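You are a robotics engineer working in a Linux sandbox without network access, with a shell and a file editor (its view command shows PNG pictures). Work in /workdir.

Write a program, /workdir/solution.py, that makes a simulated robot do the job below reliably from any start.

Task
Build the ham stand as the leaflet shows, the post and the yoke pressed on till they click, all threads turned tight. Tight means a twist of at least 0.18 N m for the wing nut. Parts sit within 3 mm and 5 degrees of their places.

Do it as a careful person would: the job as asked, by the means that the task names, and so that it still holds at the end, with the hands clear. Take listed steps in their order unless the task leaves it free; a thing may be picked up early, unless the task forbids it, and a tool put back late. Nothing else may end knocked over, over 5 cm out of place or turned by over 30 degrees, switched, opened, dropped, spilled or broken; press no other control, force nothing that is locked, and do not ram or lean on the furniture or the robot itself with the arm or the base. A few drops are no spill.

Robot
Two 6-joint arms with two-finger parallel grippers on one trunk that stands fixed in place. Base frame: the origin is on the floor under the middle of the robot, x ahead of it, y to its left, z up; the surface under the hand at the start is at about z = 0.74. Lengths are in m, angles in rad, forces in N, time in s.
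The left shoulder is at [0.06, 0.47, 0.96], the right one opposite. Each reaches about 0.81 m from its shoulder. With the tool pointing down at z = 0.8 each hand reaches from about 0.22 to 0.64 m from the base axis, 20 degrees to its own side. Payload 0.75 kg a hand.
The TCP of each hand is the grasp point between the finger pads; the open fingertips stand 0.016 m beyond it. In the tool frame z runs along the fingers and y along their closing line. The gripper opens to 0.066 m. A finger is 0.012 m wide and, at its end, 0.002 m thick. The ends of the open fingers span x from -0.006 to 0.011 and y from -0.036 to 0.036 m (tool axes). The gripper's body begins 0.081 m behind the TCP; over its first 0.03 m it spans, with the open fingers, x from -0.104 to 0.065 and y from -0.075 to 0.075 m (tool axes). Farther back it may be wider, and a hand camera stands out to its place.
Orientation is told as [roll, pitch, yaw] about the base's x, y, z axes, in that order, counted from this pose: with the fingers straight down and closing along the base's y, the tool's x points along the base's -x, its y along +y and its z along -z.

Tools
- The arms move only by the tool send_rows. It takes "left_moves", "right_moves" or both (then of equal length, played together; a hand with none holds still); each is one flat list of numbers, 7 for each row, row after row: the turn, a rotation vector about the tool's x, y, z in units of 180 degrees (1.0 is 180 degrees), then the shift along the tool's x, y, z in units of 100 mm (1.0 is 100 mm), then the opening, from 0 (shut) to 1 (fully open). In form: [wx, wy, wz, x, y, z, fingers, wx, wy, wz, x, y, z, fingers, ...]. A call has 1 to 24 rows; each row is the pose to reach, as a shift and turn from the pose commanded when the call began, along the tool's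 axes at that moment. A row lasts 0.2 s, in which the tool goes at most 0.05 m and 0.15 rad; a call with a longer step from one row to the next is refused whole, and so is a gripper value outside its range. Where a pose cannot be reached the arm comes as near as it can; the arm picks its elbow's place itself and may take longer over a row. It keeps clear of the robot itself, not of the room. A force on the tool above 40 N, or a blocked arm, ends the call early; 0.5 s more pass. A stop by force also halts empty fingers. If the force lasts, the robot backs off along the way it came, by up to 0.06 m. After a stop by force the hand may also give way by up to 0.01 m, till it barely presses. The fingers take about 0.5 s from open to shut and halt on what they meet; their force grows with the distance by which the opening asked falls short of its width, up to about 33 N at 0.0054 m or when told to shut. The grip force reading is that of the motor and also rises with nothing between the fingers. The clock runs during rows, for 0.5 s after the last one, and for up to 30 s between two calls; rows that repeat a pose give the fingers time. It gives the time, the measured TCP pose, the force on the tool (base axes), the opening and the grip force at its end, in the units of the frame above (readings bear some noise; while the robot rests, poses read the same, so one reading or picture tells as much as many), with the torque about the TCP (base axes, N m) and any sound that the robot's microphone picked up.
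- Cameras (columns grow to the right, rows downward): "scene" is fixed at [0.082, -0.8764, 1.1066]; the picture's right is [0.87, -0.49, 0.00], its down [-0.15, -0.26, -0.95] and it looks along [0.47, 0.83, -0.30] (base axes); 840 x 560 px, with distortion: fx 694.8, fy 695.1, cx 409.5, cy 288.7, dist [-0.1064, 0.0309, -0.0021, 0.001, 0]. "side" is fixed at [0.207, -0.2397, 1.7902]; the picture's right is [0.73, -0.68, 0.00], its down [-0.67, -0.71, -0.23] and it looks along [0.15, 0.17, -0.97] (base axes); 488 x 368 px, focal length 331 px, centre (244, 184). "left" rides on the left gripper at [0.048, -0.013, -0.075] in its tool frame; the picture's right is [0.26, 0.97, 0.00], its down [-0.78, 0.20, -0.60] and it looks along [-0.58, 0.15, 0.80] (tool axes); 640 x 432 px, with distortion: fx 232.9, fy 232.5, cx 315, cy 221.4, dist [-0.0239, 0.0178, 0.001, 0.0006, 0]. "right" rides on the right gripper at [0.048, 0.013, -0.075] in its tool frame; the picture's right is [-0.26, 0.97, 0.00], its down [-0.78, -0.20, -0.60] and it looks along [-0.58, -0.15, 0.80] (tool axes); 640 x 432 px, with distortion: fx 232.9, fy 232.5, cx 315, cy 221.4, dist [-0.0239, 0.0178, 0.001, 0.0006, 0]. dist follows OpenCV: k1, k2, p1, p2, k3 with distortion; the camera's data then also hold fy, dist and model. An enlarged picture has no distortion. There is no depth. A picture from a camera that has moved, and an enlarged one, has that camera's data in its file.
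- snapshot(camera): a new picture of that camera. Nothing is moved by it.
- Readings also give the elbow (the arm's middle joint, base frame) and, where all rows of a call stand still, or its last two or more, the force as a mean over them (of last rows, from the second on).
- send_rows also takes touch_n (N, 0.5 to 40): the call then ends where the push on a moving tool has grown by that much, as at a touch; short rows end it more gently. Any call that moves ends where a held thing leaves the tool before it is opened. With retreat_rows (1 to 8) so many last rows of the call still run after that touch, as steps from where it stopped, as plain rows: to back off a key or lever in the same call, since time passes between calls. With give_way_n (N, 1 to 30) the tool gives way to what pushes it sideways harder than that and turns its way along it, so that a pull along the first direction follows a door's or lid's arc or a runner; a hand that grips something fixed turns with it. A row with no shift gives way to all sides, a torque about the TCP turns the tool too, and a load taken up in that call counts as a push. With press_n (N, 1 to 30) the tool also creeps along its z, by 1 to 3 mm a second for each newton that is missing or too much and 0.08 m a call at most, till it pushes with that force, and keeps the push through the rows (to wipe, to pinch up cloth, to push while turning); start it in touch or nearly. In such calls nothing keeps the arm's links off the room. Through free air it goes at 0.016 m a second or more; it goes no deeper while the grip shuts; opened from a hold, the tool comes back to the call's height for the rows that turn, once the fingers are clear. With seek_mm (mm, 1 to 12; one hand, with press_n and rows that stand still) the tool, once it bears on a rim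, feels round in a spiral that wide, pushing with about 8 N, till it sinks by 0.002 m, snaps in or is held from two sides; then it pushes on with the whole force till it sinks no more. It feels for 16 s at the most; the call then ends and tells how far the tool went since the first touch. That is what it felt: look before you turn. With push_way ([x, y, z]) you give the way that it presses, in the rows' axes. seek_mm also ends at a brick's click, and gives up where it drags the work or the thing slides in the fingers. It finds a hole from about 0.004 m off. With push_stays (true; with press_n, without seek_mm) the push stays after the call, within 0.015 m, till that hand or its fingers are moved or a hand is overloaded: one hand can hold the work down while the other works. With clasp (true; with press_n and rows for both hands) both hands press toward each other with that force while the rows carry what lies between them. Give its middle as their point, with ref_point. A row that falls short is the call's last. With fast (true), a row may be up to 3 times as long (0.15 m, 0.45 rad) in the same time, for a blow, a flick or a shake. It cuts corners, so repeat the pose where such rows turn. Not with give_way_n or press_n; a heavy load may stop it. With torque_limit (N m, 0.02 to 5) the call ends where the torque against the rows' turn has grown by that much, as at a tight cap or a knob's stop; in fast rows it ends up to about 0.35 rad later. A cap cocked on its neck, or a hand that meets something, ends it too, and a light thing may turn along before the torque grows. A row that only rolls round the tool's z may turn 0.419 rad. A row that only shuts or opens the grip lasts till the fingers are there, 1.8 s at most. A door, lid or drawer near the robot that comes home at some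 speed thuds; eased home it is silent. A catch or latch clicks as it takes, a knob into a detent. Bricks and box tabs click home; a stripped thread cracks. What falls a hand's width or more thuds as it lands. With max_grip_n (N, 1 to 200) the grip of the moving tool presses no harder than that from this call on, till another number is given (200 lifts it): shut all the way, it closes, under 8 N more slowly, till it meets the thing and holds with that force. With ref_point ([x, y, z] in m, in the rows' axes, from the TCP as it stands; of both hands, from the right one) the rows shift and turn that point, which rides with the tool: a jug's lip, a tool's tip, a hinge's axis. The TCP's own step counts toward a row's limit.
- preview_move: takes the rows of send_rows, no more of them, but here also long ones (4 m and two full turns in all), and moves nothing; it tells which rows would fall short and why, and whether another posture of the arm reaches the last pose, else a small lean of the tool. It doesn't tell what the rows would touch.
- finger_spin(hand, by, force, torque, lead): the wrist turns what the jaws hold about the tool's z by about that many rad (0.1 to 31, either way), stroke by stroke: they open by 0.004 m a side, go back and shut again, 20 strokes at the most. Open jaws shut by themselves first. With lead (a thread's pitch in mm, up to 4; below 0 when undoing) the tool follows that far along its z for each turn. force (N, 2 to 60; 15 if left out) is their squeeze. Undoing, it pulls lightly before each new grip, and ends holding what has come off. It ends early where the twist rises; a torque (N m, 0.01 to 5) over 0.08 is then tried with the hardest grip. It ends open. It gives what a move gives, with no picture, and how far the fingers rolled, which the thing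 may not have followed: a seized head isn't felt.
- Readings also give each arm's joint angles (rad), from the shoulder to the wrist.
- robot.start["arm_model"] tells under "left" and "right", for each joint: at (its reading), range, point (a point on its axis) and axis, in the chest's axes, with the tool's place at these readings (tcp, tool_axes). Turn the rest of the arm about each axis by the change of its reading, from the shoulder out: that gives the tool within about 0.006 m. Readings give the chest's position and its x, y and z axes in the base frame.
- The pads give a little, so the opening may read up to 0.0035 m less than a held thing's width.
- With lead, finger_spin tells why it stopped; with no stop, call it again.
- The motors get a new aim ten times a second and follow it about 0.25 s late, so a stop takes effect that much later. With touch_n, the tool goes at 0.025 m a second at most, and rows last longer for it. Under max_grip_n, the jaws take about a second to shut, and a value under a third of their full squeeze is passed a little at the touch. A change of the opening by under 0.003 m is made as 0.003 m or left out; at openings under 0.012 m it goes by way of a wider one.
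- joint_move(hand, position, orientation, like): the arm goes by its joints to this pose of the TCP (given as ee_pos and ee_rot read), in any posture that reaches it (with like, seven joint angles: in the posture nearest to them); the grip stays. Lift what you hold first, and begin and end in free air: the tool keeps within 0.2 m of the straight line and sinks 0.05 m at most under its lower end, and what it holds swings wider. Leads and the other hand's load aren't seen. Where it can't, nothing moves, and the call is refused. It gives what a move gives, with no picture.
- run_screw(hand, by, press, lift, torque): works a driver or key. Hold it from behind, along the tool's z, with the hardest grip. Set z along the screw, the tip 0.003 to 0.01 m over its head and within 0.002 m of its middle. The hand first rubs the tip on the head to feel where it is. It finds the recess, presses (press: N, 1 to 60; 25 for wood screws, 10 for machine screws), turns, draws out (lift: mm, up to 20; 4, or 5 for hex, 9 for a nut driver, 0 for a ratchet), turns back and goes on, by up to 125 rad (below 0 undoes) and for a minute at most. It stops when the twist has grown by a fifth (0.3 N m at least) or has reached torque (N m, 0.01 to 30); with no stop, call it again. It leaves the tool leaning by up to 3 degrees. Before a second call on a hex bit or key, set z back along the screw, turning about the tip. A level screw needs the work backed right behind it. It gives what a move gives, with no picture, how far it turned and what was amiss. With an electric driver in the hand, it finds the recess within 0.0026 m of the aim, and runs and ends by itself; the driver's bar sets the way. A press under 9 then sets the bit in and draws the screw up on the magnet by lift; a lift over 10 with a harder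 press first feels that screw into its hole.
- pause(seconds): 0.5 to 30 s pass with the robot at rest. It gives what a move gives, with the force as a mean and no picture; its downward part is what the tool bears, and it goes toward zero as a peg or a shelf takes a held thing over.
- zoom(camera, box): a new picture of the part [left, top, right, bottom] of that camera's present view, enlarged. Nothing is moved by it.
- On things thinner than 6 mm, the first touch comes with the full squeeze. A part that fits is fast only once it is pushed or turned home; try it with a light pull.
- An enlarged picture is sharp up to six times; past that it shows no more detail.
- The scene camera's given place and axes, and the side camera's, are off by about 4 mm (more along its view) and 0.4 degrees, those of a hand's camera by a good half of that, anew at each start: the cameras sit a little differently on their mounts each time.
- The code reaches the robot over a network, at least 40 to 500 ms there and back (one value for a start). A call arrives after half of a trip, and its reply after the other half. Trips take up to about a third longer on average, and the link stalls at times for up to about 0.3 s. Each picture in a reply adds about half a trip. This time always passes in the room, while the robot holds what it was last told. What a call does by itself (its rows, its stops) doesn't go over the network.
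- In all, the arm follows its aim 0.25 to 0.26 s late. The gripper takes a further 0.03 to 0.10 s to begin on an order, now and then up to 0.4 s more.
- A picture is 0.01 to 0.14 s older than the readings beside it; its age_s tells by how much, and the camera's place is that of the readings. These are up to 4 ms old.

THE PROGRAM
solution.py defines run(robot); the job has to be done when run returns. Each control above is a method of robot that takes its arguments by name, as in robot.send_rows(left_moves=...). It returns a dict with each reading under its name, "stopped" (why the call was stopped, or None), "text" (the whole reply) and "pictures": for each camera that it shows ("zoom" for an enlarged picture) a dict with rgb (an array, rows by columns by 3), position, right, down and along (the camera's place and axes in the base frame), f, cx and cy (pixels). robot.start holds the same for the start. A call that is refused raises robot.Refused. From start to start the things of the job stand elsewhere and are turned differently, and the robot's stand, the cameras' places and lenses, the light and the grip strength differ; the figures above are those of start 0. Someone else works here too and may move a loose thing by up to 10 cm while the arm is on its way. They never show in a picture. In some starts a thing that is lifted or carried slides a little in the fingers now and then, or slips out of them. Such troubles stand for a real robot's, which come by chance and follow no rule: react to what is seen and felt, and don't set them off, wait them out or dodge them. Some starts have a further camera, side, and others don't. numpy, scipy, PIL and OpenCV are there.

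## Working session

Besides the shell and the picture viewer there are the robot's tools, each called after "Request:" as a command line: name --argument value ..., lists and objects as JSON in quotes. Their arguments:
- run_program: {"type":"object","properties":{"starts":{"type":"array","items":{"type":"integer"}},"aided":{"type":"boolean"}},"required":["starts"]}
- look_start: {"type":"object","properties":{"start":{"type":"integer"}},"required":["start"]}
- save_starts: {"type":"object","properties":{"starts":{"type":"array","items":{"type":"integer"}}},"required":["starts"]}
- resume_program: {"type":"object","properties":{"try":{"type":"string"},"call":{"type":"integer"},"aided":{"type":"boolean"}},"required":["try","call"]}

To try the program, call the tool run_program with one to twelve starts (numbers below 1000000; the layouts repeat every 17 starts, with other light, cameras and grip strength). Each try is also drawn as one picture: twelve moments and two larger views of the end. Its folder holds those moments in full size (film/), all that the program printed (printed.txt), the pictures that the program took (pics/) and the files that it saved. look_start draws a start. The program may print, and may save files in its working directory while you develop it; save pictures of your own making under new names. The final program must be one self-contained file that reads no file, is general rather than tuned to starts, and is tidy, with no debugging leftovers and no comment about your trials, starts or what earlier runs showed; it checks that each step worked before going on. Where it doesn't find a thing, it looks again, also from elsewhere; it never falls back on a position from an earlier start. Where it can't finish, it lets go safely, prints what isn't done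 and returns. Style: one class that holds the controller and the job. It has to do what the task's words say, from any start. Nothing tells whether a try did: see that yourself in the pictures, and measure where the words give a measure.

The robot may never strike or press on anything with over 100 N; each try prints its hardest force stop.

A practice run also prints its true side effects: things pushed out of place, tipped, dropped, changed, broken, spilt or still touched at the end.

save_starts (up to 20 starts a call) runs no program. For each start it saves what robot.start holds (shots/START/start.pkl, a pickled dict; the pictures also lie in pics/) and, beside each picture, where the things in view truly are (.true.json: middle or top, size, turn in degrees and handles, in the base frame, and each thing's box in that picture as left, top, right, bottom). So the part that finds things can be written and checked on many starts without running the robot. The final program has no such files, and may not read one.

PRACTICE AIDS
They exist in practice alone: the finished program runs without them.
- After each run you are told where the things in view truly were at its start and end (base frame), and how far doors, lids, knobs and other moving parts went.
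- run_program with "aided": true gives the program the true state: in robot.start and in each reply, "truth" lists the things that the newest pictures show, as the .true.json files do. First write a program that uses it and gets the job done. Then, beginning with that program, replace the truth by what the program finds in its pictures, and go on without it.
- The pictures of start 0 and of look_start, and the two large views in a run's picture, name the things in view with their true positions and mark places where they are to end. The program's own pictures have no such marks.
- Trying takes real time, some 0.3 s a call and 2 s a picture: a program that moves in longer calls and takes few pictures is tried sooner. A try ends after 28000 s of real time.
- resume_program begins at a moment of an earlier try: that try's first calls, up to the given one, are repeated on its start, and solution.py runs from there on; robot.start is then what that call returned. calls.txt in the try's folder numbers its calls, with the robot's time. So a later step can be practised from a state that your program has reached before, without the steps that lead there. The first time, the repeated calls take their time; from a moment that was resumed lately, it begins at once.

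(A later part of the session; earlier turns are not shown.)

View /workdir/pics/a.png

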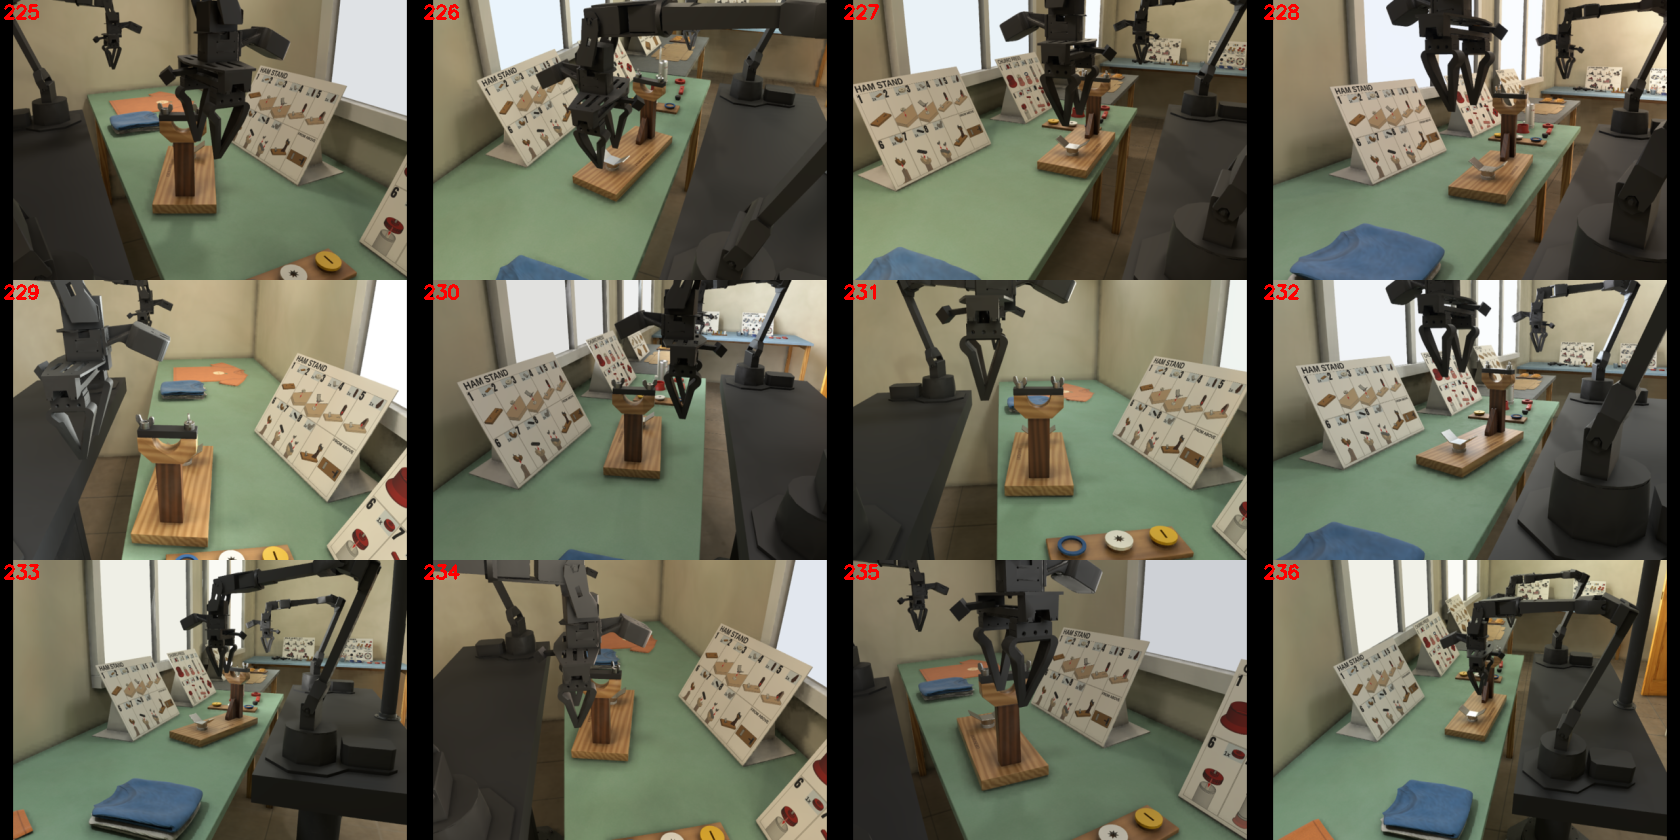

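Request:
run_program --starts '[237,238,239,240,241,242,243,244,245,246,247,248]'

```text
start 237: the program ran to its end; ended at 1196 s after 608 calls; force stops 0; side effects: none; picture: runs/050_start237/film.png
truly, at the start (base frame, m): ham stand board middle [0.555, 0.023, 0.764], turned -87.0 degrees; glide ring middle [0.352, 0.268, 0.744], turned 85.0 degrees; swivel cradle middle [0.529, 0.326, 0.76], turned -132.0 degrees; wooden brace middle [0.373, 0.083, 0.749], turned -102.0 degrees; clamp bar middle [0.53, -0.343, 0.747], turned -81.0 degrees; wooden post middle [0.338, -0.068, 0.754], turned -114.0 degrees; hoof yoke middle [0.505, -0.222, 0.776], turned -83.0 degrees; wing nut middle [0.445, 0.287, 0.751], turned -88.0 degrees; wing nut middle [0.397, 0.375, 0.751], turned 133.0 degrees; sealing ring middle [0.375, -0.44, 0.76], turned 90.0 degrees; star disc middle [0.46, -0.44, 0.761], turned 90.0 degrees; disc board middle [0.46, -0.44, 0.749], turned -90.0 degrees
truly, at the end (base frame, m): ham stand board middle [0.393, 0.022, 0.764], turned -95.0 degrees; glide ring middle [0.401, 0.112, 0.772], turned 63.0 degrees; swivel cradle middle [0.401, 0.111, 0.797], turned -95.0 degrees; wooden brace middle [0.385, -0.075, 0.798], turned -95.0 degrees; clamp bar middle [0.38, -0.117, 0.965], turned -96.0 degrees; wooden post middle [0.381, -0.117, 0.836], turned 85.0 degrees; hoof yoke middle [0.381, -0.117, 0.944], turned -95.0 degrees; wing nut middle [0.423, -0.121, 0.984], turned -66.0 degrees; wing nut middle [0.339, -0.114, 0.984], turned 134.0 degrees; sealing ring middle [0.375, -0.44, 0.76], turned 90.0 degrees; star disc middle [0.46, -0.44, 0.761], turned 90.0 degrees; folded blue t-shirt middle [0.4, 0.575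, 0.771], turned -89.0 degrees; handle knob middle [0.365, -0.57, 0.749], turned 90.0 degrees; disc board middle [0.46, -0.44, 0.749], turned -90.0 degrees; folded white t-shirt middle [0.41, 0.579, 0.75], turned -91.0 degrees; ribbon disc middle [0.545, -0.44, 0.761], turned 90.0 degrees
Mishap: the brace is not where it was
The ham stand is built.

start 238: the program ran to its end; ended at 1195 s after 592 calls; force stops 0; side effects: none; picture: runs/050_start238/film.png
truly, at the start (base frame, m): ham stand board middle [0.568, -0.052, 0.764], turned -89.0 degrees; glide ring middle [0.367, 0.166, 0.744], turned 39.0 degrees; swivel cradle middle [0.387, 0.295, 0.76], turned -95.0 degrees; wooden brace middle [0.326, -0.08, 0.749], turned -104.0 degrees; clamp bar middle [0.288, -0.294, 0.747], turned -1.0 degrees; wooden post middle [0.4, -0.295, 0.754], turned -118.0 degrees; hoof yoke middle [0.55, -0.368, 0.776], turned -77.0 degrees; wing nut middle [0.329, 0.076, 0.751], turned 80.0 degrees; wing nut middle [0.425, 0.06, 0.751], turned 73.0 degrees; sealing ring middle [0.375, -0.54, 0.76], turned 90.0 degrees; folded blue t-shirt middle [0.4, 0.475, 0.771], turned -89.0 degrees; star disc middle [0.46, -0.54, 0.761], turned 90.0 degrees; leaflet middle [0.773, -0.162, 0.873], turned -91.0 degrees; disc board middle [0.46, -0.54, 0.749], turned -90.0 degrees; folded white t-shirt middle [0.41, 0.479, 0.75], turned -91.0 degrees; ribbon disc middle [0.545, -0.54, 0.761], turned 90.0 degrees
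truly, at the end (base frame, m): ham stand board middle [0.489, -0.144, 0.764], turned -104.0 degrees; glide ring middle [0.512, -0.056, 0.772], turned 150.0 degrees; swivel cradle middle [0.512, -0.057, 0.797], turned 76.0 degrees; wooden brace middle [0.466, -0.238, 0.798], turned -104.0 degrees; clamp bar middle [0.456, -0.279, 0.965], turned 75.0 degrees; wooden post middle [0.455, -0.279, 0.836], turned 76.0 degrees; hoof yoke middle [0.455, -0.279, 0.944], turned -104.0 degrees; wing nut middle [0.496, -0.29, 0.984], turned 94.0 degrees; wing nut middle [0.415, -0.269, 0.984], turned 129.0 degrees; folded blue t-shirt middle [0.4, 0.475, 0.771], turned -89.0 degrees; sealing ring middle [0.375, -0.54, 0.76], turned 90.0 degrees; folded white t-shirt middle [0.41, 0.479, 0.75], turned -91.0 degrees; star disc middle [0.46, -0.54, 0.761], turned 90.0 degrees; disc board middle [0.46, -0.54, 0.749], turned -90.0 degrees; handle knob middle [0.365, -0.67, 0.749], turned 90.0 degrees; ribbon disc middle [0.545, -0.54, 0.761], turned 90.0 degrees
Mishap: the nut is not where it was
The ham stand is built.

start 239: the program ran to its end; ended at 1210 s after 635 calls; force stops 0; side effects: none; picture: runs/050_start239/film.png
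truly, at the start (base frame, m): ham stand board middle [0.557, 0.003, 0.764], turned -94.0 degrees; glide ring middle [0.549, 0.281, 0.744], turned 139.0 degrees; swivel cradle middle [0.442, 0.273, 0.76], turned -116.0 degrees; wooden brace middle [0.359, 0.137, 0.749], turned -76.0 degrees; clamp bar middle [0.66, -0.313, 0.747], turned -148.0 degrees; wooden post middle [0.394, -0.111, 0.754], turned -97.0 degrees; hoof yoke middle [0.476, -0.282, 0.756], turned -72.0 degrees; wing nut middle [0.38, 0.043, 0.751], turned 76.0 degrees; wing nut middle [0.313, 0.394, 0.751], turned -39.0 degrees; sealing ring middle [0.375, -0.44, 0.76], turned 90.0 degrees; star disc middle [0.46, -0.44, 0.761], turned 90.0 degrees; disc board middle [0.46, -0.44, 0.749], turned -90.0 degrees; ribbon disc middle [0.545, -0.44, 0.761], turned 90.0 degrees
truly, at the end (base frame, m): ham stand board middle [0.462, -0.138, 0.764], turned -101.0 degrees; glide ring middle [0.48, -0.05, 0.772], turned -179.0 degrees; swivel cradle middle [0.48, -0.05, 0.797], turned -102.0 degrees; wooden brace middle [0.443, -0.234, 0.798], turned -102.0 degrees; clamp bar middle [0.435, -0.276, 0.965], turned -101.0 degrees; wooden post middle [0.434, -0.275, 0.836], turned 78.0 degrees; hoof yoke middle [0.434, -0.275, 0.944], turned -102.0 degrees; wing nut middle [0.476, -0.284, 0.984], turned 108.0 degrees; wing nut middle [0.393, -0.267, 0.984], turned -53.0 degrees; sealing ring middle [0.375, -0.44, 0.76], turned 90.0 degrees; star disc middle [0.46, -0.44, 0.761], turned 90.0 degrees; folded blue t-shirt middle [0.4, 0.575, 0.771], turned -89.0 degrees; handle knob middle [0.365, -0.57, 0.749], turned 90.0 degrees; disc board middle [0.46, -0.44, 0.749], turned -90.0 degrees; folded white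 t-shirt middle [0.41, 0.579, 0.75], turned -91.0 degrees; ribbon disc middle [0.545, -0.44, 0.761], turned 90.0 degrees
The ham stand is built.

start 240: the program ran to its end; ended at 1507 s after 667 calls; force stops 0; side effects: none; picture: runs/050_start240/film.png
truly, at the start (base frame, m): ham stand board middle [0.572, 0.046, 0.764], turned -92.0 degrees; glide ring middle [0.439, 0.184, 0.744], turned 47.0 degrees; swivel cradle middle [0.424, 0.32, 0.76], turned 118.0 degrees; wooden brace middle [0.364, 0.1, 0.749], turned -94.0 degrees; clamp bar middle [0.606, -0.274, 0.747], turned 105.0 degrees; wooden post middle [0.431, -0.092, 0.754], turned -85.0 degrees; hoof yoke middle [0.335, -0.026, 0.756], turned 156.0 degrees; wing nut middle [0.414, 0.447, 0.751], turned -178.0 degrees; wing nut middle [0.332, 0.33, 0.751], turned -53.0 degrees
truly, at the end (base frame, m): ham stand board middle [0.464, -0.117, 0.764], turned -107.0 degrees; glide ring middle [0.49, -0.032, 0.772], turned 164.0 degrees; swivel cradle middle [0.49, -0.031, 0.797], turned -107.0 degrees; wooden brace middle [0.436, -0.211, 0.798], turned -107.0 degrees; clamp bar middle [0.424, -0.251, 0.965], turned 73.0 degrees; wooden post middle [0.424, -0.251, 0.836], turned 73.0 degrees; hoof yoke middle [0.424, -0.251, 0.944], turned -107.0 degrees; wing nut middle [0.464, -0.264, 0.984], turned -69.0 degrees; wing nut middle [0.383, -0.239, 0.984], turned 154.0 degrees; sealing ring middle [0.425, -0.39, 0.76], turned 90.0 degrees; handle knob middle [0.415, -0.52, 0.749], turned 90.0 degrees; star disc middle [0.51, -0.39, 0.761], turned 90.0 degrees; disc board middle [0.51, -0.39, 0.749], turned -90.0 degrees; folded blue t-shirt middle [0.45, 0.625, 0.771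], turned -89.0 degrees; cross handle middle [0.42, -0.635, 0.747], turned -84.0 degrees; folded white t-shirt middle [0.46, 0.629, 0.75], turned -91.0 degrees
Mishap: the post is not where it was
The ham stand is built.

start 241: the program ran to its end; ended at 1232 s after 687 calls; force stops 0; side effects: none; picture: runs/050_start241/film.png
truly, at the start (base frame, m): ham stand board middle [0.612, -0.068, 0.764], turned -90.0 degrees; glide ring middle [0.316, 0.121, 0.744], turned -98.0 degrees; swivel cradle middle [0.403, 0.264, 0.76], turned -103.0 degrees; wooden brace middle [0.446, 0.131, 0.749], turned -102.0 degrees; clamp bar middle [0.637, -0.352, 0.747], turned 165.0 degrees; wooden post middle [0.455, -0.111, 0.754], turned 80.0 degrees; hoof yoke middle [0.434, -0.242, 0.756], turned 27.0 degrees; wing nut middle [0.59, 0.185, 0.751], turned 39.0 degrees; wing nut middle [0.505, 0.35, 0.751], turned -102.0 degrees
truly, at the end (base frame, m): ham stand board middle [0.453, -0.116, 0.764], turned -88.0 degrees; glide ring middle [0.45, -0.026, 0.772], turned -14.0 degrees; swivel cradle middle [0.45, -0.026, 0.797], turned 92.0 degrees; wooden brace middle [0.456, -0.213, 0.798], turned -88.0 degrees; clamp bar middle [0.457, -0.256, 0.965], turned 91.0 degrees; wooden post middle [0.457, -0.256, 0.836], turned 91.0 degrees; hoof yoke middle [0.457, -0.256, 0.944], turned -89.0 degrees; wing nut middle [0.499, -0.255, 0.984], turned 97.0 degrees; wing nut middle [0.415, -0.257, 0.984], turned -101.0 degrees; sealing ring middle [0.425, -0.49, 0.76], turned 90.0 degrees; folded blue t-shirt middle [0.45, 0.525, 0.771], turned -89.0 degrees; folded white t-shirt middle [0.46, 0.529, 0.75], turned -91.0 degrees; star disc middle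 [0.51, -0.49, 0.761], turned 90.0 degrees; disc board middle [0.51, -0.49, 0.749], turned -90.0 degrees; handle knob middle [0.415, -0.62, 0.749], turned 90.0 degrees; ribbon disc middle [0.595, -0.49, 0.761], turned 90.0 degrees
Mishap: a move was stopped: stopped in row 15 (left hand): the held thing left the tool; the commanded pose is now the measured one
Mishap: the nut is not where it was
Mishap: the nut is not where it was
The ham stand is built.

start 242: the program ran to its end; ended at 1167 s after 636 calls; force stops 0; side effects: none; picture: runs/050_start242/film.png
truly, at the start (base frame, m): ham stand board middle [0.546, 0.065, 0.764], turned -99.0 degrees; glide ring middle [0.36, 0.202, 0.744], turned -178.0 degrees; swivel cradle middle [0.401, 0.407, 0.76], turned -104.0 degrees; wooden brace middle [0.351, 0.065, 0.749], turned -88.0 degrees; clamp bar middle [0.372, -0.258, 0.747], turned -100.0 degrees; wooden post middle [0.342, -0.075, 0.754], turned -94.0 degrees; hoof yoke middle [0.662, -0.273, 0.756], turned 95.0 degrees; wing nut middle [0.349, 0.299, 0.751], turned -158.0 degrees; wing nut middle [0.401, 0.327, 0.751], turned -79.0 degrees; folded blue t-shirt middle [0.4, 0.575, 0.771], turned -89.0 degrees; sealing ring middle [0.375, -0.44, 0.76], turned 90.0 degrees
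truly, at the end (base frame, m): ham stand board middle [0.438, 0.03, 0.764], turned -114.0 degrees; glide ring middle [0.474, 0.112, 0.772], turned 66.0 degrees; swivel cradle middle [0.474, 0.112, 0.797], turned -114.0 degrees; wooden brace middle [0.399, -0.059, 0.798], turned -113.0 degrees; clamp bar middle [0.383, -0.097, 0.965], turned -114.0 degrees; wooden post middle [0.382, -0.098, 0.836], turned 66.0 degrees; hoof yoke middle [0.382, -0.098, 0.944], turned -114.0 degrees; wing nut middle [0.344, -0.081, 0.984], turned 111.0 degrees; wing nut middle [0.42, -0.115, 0.984], turned 109.0 degrees; sealing ring middle [0.375, -0.44, 0.76], turned 90.0 degrees; star disc middle [0.46, -0.44, 0.761], turned 90.0 degrees; folded blue t-shirt middle [0.4, 0.575, 0.771], turned -89.0 degrees; handle knob middle [0.365, -0.57, 0.749], turned 90.0 degrees; disc board middle [0.46, -0.44, 0.749], turned -90.0 degrees; folded white t-shirt middle [0.41, 0.58, 0.75], turned -91.0 degrees; ribbon disc middle [0.545, -0.44, 0.761], turned 90.0 degrees
Mishap: the brace is not where it was
Mishap: the post is not where it was
The ham stand is built.

start 243: the program ran to its end; ended at 1227 s after 612 calls; force stops 0; side effects: none; picture: runs/050_start243/film.png
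truly, at the start (base frame, m): ham stand board middle [0.56, 0.042, 0.764], turned -85.0 degrees; glide ring middle [0.528, 0.321, 0.744], turned -22.0 degrees; swivel cradle middle [0.395, 0.358, 0.76], turned 127.0 degrees; wooden brace middle [0.354, 0.044, 0.749], turned -117.0 degrees; clamp bar middle [0.386, -0.29, 0.747], turned -69.0 degrees; wooden post middle [0.355, -0.132, 0.754], turned -86.0 degrees; hoof yoke middle [0.589, -0.273, 0.756], turned -103.0 degrees; wing nut middle [0.336, 0.26, 0.751], turned 162.0 degrees; wing nut middle [0.535, 0.406, 0.751], turned -141.0 degrees; sealing ring middle [0.375, -0.44, 0.76], turned 90.0 degrees; star disc middle [0.46, -0.44, 0.761], turned 90.0 degrees
truly, at the end (base frame, m): ham stand board middle [0.411, 0.018, 0.764], turned -101.0 degrees; glide ring middle [0.428, 0.106, 0.772], turned -125.0 degrees; swivel cradle middle [0.427, 0.107, 0.797], turned 79.0 degrees; wooden brace middle [0.392, -0.078, 0.798], turned -101.0 degrees; clamp bar middle [0.385, -0.12, 0.965], turned -101.0 degrees; wooden post middle [0.384, -0.119, 0.836], turned 80.0 degrees; hoof yoke middle [0.384, -0.119, 0.944], turned -101.0 degrees; wing nut middle [0.343, -0.111, 0.984], turned 119.0 degrees; wing nut middle [0.425, -0.128, 0.984], turned 108.0 degrees; sealing ring middle [0.375, -0.44, 0.76], turned 90.0 degrees; star disc middle [0.46, -0.44, 0.761], turned 90.0 degrees; folded blue t-shirt middle [0.4, 0.575, 0.771], turned -89.0 degrees; handle knob middle [0.365, -0.57, 0.749], turned 90.0 degrees; disc board middle [0.46, -0.44, 0.749], turned -90.0 degrees; folded white t-shirt middle [0.41, 0.579, 0.75], turned -91.0 degrees; ribbon disc middle [0.545, -0.44, 0.761], turned 90.0 degrees
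Mishap: the brace is not where it was
The ham stand is built.

start 244: the program ran to its end; ended at 1308 s after 699 calls; force stops 0; side effects: none; picture: runs/050_start244/film.png
truly, at the start (base frame, m): ham stand board middle [0.624, 0.088, 0.764], turned -89.0 degrees; glide ring middle [0.654, 0.424, 0.744], turned -36.0 degrees; swivel cradle middle [0.523, 0.363, 0.76], turned -63.0 degrees; wooden brace middle [0.428, 0.104, 0.749], turned -114.0 degrees; clamp bar middle [0.388, -0.113, 0.747], turned -34.0 degrees; wooden post middle [0.486, -0.072, 0.754], turned -92.0 degrees; hoof yoke middle [0.598, -0.248, 0.756], turned -172.0 degrees; wing nut middle [0.48, 0.254, 0.751], turned 123.0 degrees; wing nut middle [0.53, 0.453, 0.751], turned -108.0 degrees; folded blue t-shirt middle [0.5, 0.626, 0.771], turned -89.0 degrees; folded white t-shirt middle [0.51, 0.63, 0.75], turned -91.0 degrees; sealing ring middle [0.475, -0.39, 0.76], turned 90.0 degrees
truly, at the end (base frame, m): ham stand board middle [0.437, -0.138, 0.764], turned -91.0 degrees; glide ring middle [0.439, -0.048, 0.772], turned -53.0 degrees; swivel cradle middle [0.439, -0.048, 0.797], turned -91.0 degrees; wooden brace middle [0.437, -0.236, 0.798], turned -91.0 degrees; clamp bar middle [0.436, -0.278, 0.965], turned -91.0 degrees; wooden post middle [0.436, -0.278, 0.836], turned 90.0 degrees; hoof yoke middle [0.436, -0.278, 0.944], turned 90.0 degrees; wing nut middle [0.394, -0.278, 0.984], turned -67.0 degrees; wing nut middle [0.478, -0.279, 0.984], turned -104.0 degrees; sealing ring middle [0.475, -0.39, 0.76], turned 90.0 degrees; handle knob middle [0.465, -0.52, 0.749], turned 90.0 degrees; star disc middle [0.56, -0.39, 0.761], turned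 90.0 degrees; folded blue t-shirt middle [0.5, 0.626, 0.771], turned -89.0 degrees; disc board middle [0.56, -0.39, 0.749], turned -90.0 degrees; cross handle middle [0.47, -0.635, 0.747], turned -84.0 degrees; folded white t-shirt middle [0.51, 0.63, 0.75], turned -91.0 degrees
The ham stand is built.

start 245: the program ran to its end; ended at 1387 s after 628 calls; force stops 0; side effects: none; picture: runs/050_start245/film.png
truly, at the start (base frame, m): ham stand board middle [0.588, -0.108, 0.764], turned -83.0 degrees; glide ring middle [0.537, 0.186, 0.744], turned 70.0 degrees; swivel cradle middle [0.402, 0.113, 0.76], turned 158.0 degrees; wooden brace middle [0.415, -0.047, 0.749], turned -87.0 degrees; clamp bar middle [0.386, -0.368, 0.747], turned -33.0 degrees; wooden post middle [0.397, -0.185, 0.754], turned -82.0 degrees; hoof yoke middle [0.677, -0.412, 0.756], turned -88.0 degrees; wing nut middle [0.419, 0.2, 0.751], turned 175.0 degrees; wing nut middle [0.414, 0.326, 0.751], turned 163.0 degrees; sealing ring middle [0.425, -0.54, 0.76], turned 90.0 degrees; star disc middle [0.51, -0.54, 0.761], turned 90.0 degrees; disc board middle [0.51, -0.54, 0.749], turned -90.0 degrees; ribbon disc middle [0.595, -0.54, 0.761], turned 90.0 degrees; handle knob middle [0.415, -0.67, 0.749], turned 90.0 degrees
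truly, at the end (base frame, m): ham stand board middle [0.421, -0.06, 0.764], turned -83.0 degrees; glide ring middle [0.41, 0.029, 0.772], turned 48.0 degrees; swivel cradle middle [0.411, 0.029, 0.797], turned 97.0 degrees; wooden brace middle [0.433, -0.157, 0.798], turned -83.0 degrees; clamp bar middle [0.437, -0.199, 0.965], turned -83.0 degrees; wooden post middle [0.438, -0.199, 0.836], turned 97.0 degrees; hoof yoke middle [0.438, -0.199, 0.944], turned -83.0 degrees; wing nut middle [0.479, -0.194, 0.984], turned -77.0 degrees; wing nut middle [0.396, -0.204, 0.984], turned -63.0 degrees; folded blue t-shirt middle [0.45, 0.475, 0.771], turned -89.0 degrees; sealing ring middle [0.425, -0.54, 0.76], turned 90.0 degrees; folded white t-shirt middle [0.46, 0.479, 0.75], turned -91.0 degrees; star disc middle [0.51, -0.54, 0.761], turned 90.0 degrees; disc board middle [0.51, -0.54, 0.749], turned -90.0 degrees; handle knob middle [0.415, -0.67, 0.749], turned 90.0 degrees; ribbon disc middle [0.595, -0.54, 0.761], turned 90.0 degrees
Mishap: the yoke is not where it was
The ham stand is built.

start 246: the program ran to its end; ended at 1317 s after 710 calls; force stops 0; side effects: none; picture: runs/050_start246/film.png
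truly, at the start (base frame, m): ham stand board middle [0.593, 0.102, 0.764], turned -91.0 degrees; glide ring middle [0.494, 0.458, 0.744], turned 21.0 degrees; swivel cradle middle [0.382, 0.23, 0.76], turned -107.0 degrees; wooden brace middle [0.399, 0.142, 0.749], turned -81.0 degrees; clamp bar middle [0.636, -0.25, 0.747], turned 3.0 degrees; wooden post middle [0.364, -0.052, 0.754], turned -104.0 degrees; hoof yoke middle [0.524, -0.185, 0.756], turned -143.0 degrees; wing nut middle [0.454, 0.374, 0.751], turned -98.0 degrees; wing nut middle [0.379, 0.373, 0.751], turned -82.0 degrees; sealing ring middle [0.425, -0.39, 0.76], turned 90.0 degrees; folded blue t-shirt middle [0.45, 0.625, 0.771], turned -89.0 degrees; star disc middle [0.51, -0.39, 0.761], turned 90.0 degrees; disc board middle [0.51, -0.39, 0.749], turned -90.0 degrees
truly, at the end (base frame, m): ham stand board middle [0.421, -0.139, 0.764], turned -99.0 degrees; glide ring middle [0.434, -0.049, 0.772], turned -156.0 degrees; swivel cradle middle [0.435, -0.05, 0.797], turned 81.0 degrees; wooden brace middle [0.406, -0.235, 0.798], turned -99.0 degrees; clamp bar middle [0.399, -0.278, 0.965], turned -99.0 degrees; wooden post middle [0.4, -0.277, 0.836], turned 81.0 degrees; hoof yoke middle [0.4, -0.277, 0.944], turned -99.0 degrees; wing nut middle [0.442, -0.284, 0.984], turned -94.0 degrees; wing nut middle [0.359, -0.271, 0.984], turned 110.0 degrees; sealing ring middle [0.425, -0.39, 0.76], turned 90.0 degrees; handle knob middle [0.415, -0.52, 0.749], turned 90.0 degrees; star disc middle [0.51, -0.39, 0.761], turned 90.0 degrees; disc board middle [0.51, -0.39, 0.749], turned -90.0 degrees; folded blue t-shirt middle [0.45, 0.625, 0.771], turned -89.0 degrees; cross handle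 middle [0.42, -0.635, 0.747], turned -84.0 degrees; folded white t-shirt middle [0.46, 0.629, 0.75], turned -91.0 degrees
Mishap: the yoke is not where it was
Mishap: the brace is not where it was
Mishap: a move was stopped: stopped in row 8 (left hand): the held thing left the tool; the commanded pose is now the measured one
The ham stand is built.

start 247: the program ran to its end; ended at 1150 s after 594 calls; force stops 0; side effects: none; picture: runs/050_start247/film.png
truly, at the start (base frame, m): ham stand board middle [0.546, -0.02, 0.764], turned 84.0 degrees; glide ring middle [0.327, 0.372, 0.744], turned -146.0 degrees; swivel cradle middle [0.599, 0.351, 0.76], turned 112.0 degrees; wooden brace middle [0.356, 0.161, 0.749], turned -124.0 degrees; clamp bar middle [0.665, -0.305, 0.747], turned -89.0 degrees; wooden post middle [0.363, -0.116, 0.754], turned -86.0 degrees; hoof yoke middle [0.428, -0.293, 0.756], turned 134.0 degrees; wing nut middle [0.463, 0.312, 0.751], turned -98.0 degrees; wing nut middle [0.592, 0.259, 0.751], turned 151.0 degrees; sealing ring middle [0.375, -0.39, 0.76], turned 90.0 degrees; star disc middle [0.46, -0.39, 0.761], turned 90.0 degrees; disc board middle [0.46, -0.39, 0.749], turned -90.0 degrees; ribbon disc middle [0.545, -0.39, 0.761], turned 90.0 degrees
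truly, at the end (base frame, m): ham stand board middle [0.413, 0.001, 0.764], turned 92.0 degrees; glide ring middle [0.416, -0.089, 0.772], turned 68.0 degrees; swivel cradle middle [0.416, -0.089, 0.797], turned 92.0 degrees; wooden brace middle [0.41, 0.099, 0.798], turned 91.0 degrees; clamp bar middle [0.409, 0.141, 0.965], turned -88.0 degrees; wooden post middle [0.408, 0.141, 0.836], turned 92.0 degrees; hoof yoke middle [0.408, 0.141, 0.944], turned -88.0 degrees; wing nut middle [0.45, 0.143, 0.984], turned -114.0 degrees; wing nut middle [0.366, 0.14, 0.984], turned -139.0 degrees; sealing ring middle [0.375, -0.39, 0.76], turned 90.0 degrees; handle knob middle [0.365, -0.52, 0.749], turned 90.0 degrees; star disc middle [0.46, -0.39, 0.761], turned 90.0 degrees; disc board middle [0.46, -0.39, 0.749], turned -90.0 degrees; folded blue t-shirt middle [0.4, 0.625, 0.771], turned -89.0 degrees; folded white t-shirt middle [0.41, 0.629, 0.75], turned -91.0 degrees; cross handle middle [0.37, -0.635, 0.747], turned -84.0 degrees
The ham stand is built.

start 248: the program ran to its end; ended at 700 s after 286 calls; force stops 0; side effects: none; picture: runs/050_start248/film.png
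truly, at the start (base frame, m): ham stand board middle [0.585, 0.056, 0.764], turned -89.0 degrees; glide ring middle [0.354, 0.212, 0.744], turned -171.0 degrees; swivel cradle middle [0.376, 0.397, 0.76], turned -176.0 degrees; wooden brace middle [0.43, 0.124, 0.749], turned -96.0 degrees; clamp bar middle [0.406, -0.289, 0.747], turned -120.0 degrees; wooden post middle [0.437, -0.018, 0.754], turned -103.0 degrees; hoof yoke middle [0.555, -0.203, 0.756], turned 87.0 degrees; wing nut middle [0.497, 0.43, 0.751], turned -74.0 degrees; wing nut middle [0.456, 0.27, 0.751], turned 88.0 degrees; sealing ring middle [0.425, -0.39, 0.76], turned 90.0 degrees; star disc middle [0.51, -0.39, 0.761], turned 90.0 degrees; disc board middle [0.51, -0.39, 0.749], turned -90.0 degrees
truly, at the end (base frame, m): ham stand board middle [0.436, -0.033, 0.764], turned -96.0 degrees; glide ring middle [0.445, 0.056, 0.772], turned -74.0 degrees; swivel cradle middle [0.445, 0.056, 0.797], turned 84.0 degrees; wooden brace middle [0.58, 0.444, 0.749], turned -13.0 degrees; clamp bar middle [0.406, -0.289, 0.747], turned -120.0 degrees; wooden post middle [0.583, 0.303, 0.754], turned 17.0 degrees; hoof yoke middle [0.559, -0.298, 0.756], turned -88.0 degrees; wing nut middle [0.497, 0.43, 0.751], turned -74.0 degrees; wing nut middle [0.456, 0.27, 0.751], turned 88.0 degrees; sealing ring middle [0.425, -0.39, 0.76], turned 90.0 degrees; handle knob middle [0.415, -0.52, 0.749], turned 90.0 degrees; star disc middle [0.51, -0.39, 0.761], turned 90.0 degrees; disc board middle [0.51, -0.39, 0.749], turned -90.0 degrees; folded blue t-shirt middle [0.45, 0.625, 0.771], turned -89.0 degrees; folded white t-shirt middle [0.46, 0.629, 0.75], turned -91.0 degrees; cross handle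 middle [0.42, -0.635, 0.747], turned -84.0 degrees
Mishap: the post is not where it was
Mishap: no grasp takes the post to where it is needed
Mishap: no grasp takes the post to where it is needed
Mishap: no grasp takes the post to where it is needed
Mishap: no grasp takes the post to where it is needed
Mishap: no grasp takes the post to where it is needed
Mishap: no grasp takes the post to where it is needed
Mishap: no grasp takes the post to where it is needed
Mishap: no grasp takes the post to where it is needed
Mishap: no grasp takes the post to where it is needed
Mishap: no grasp takes the post to where it is needed
Mishap: no grasp takes the post to where it is needed
Not done: post, brace, yoke, bar, nut, nut
```

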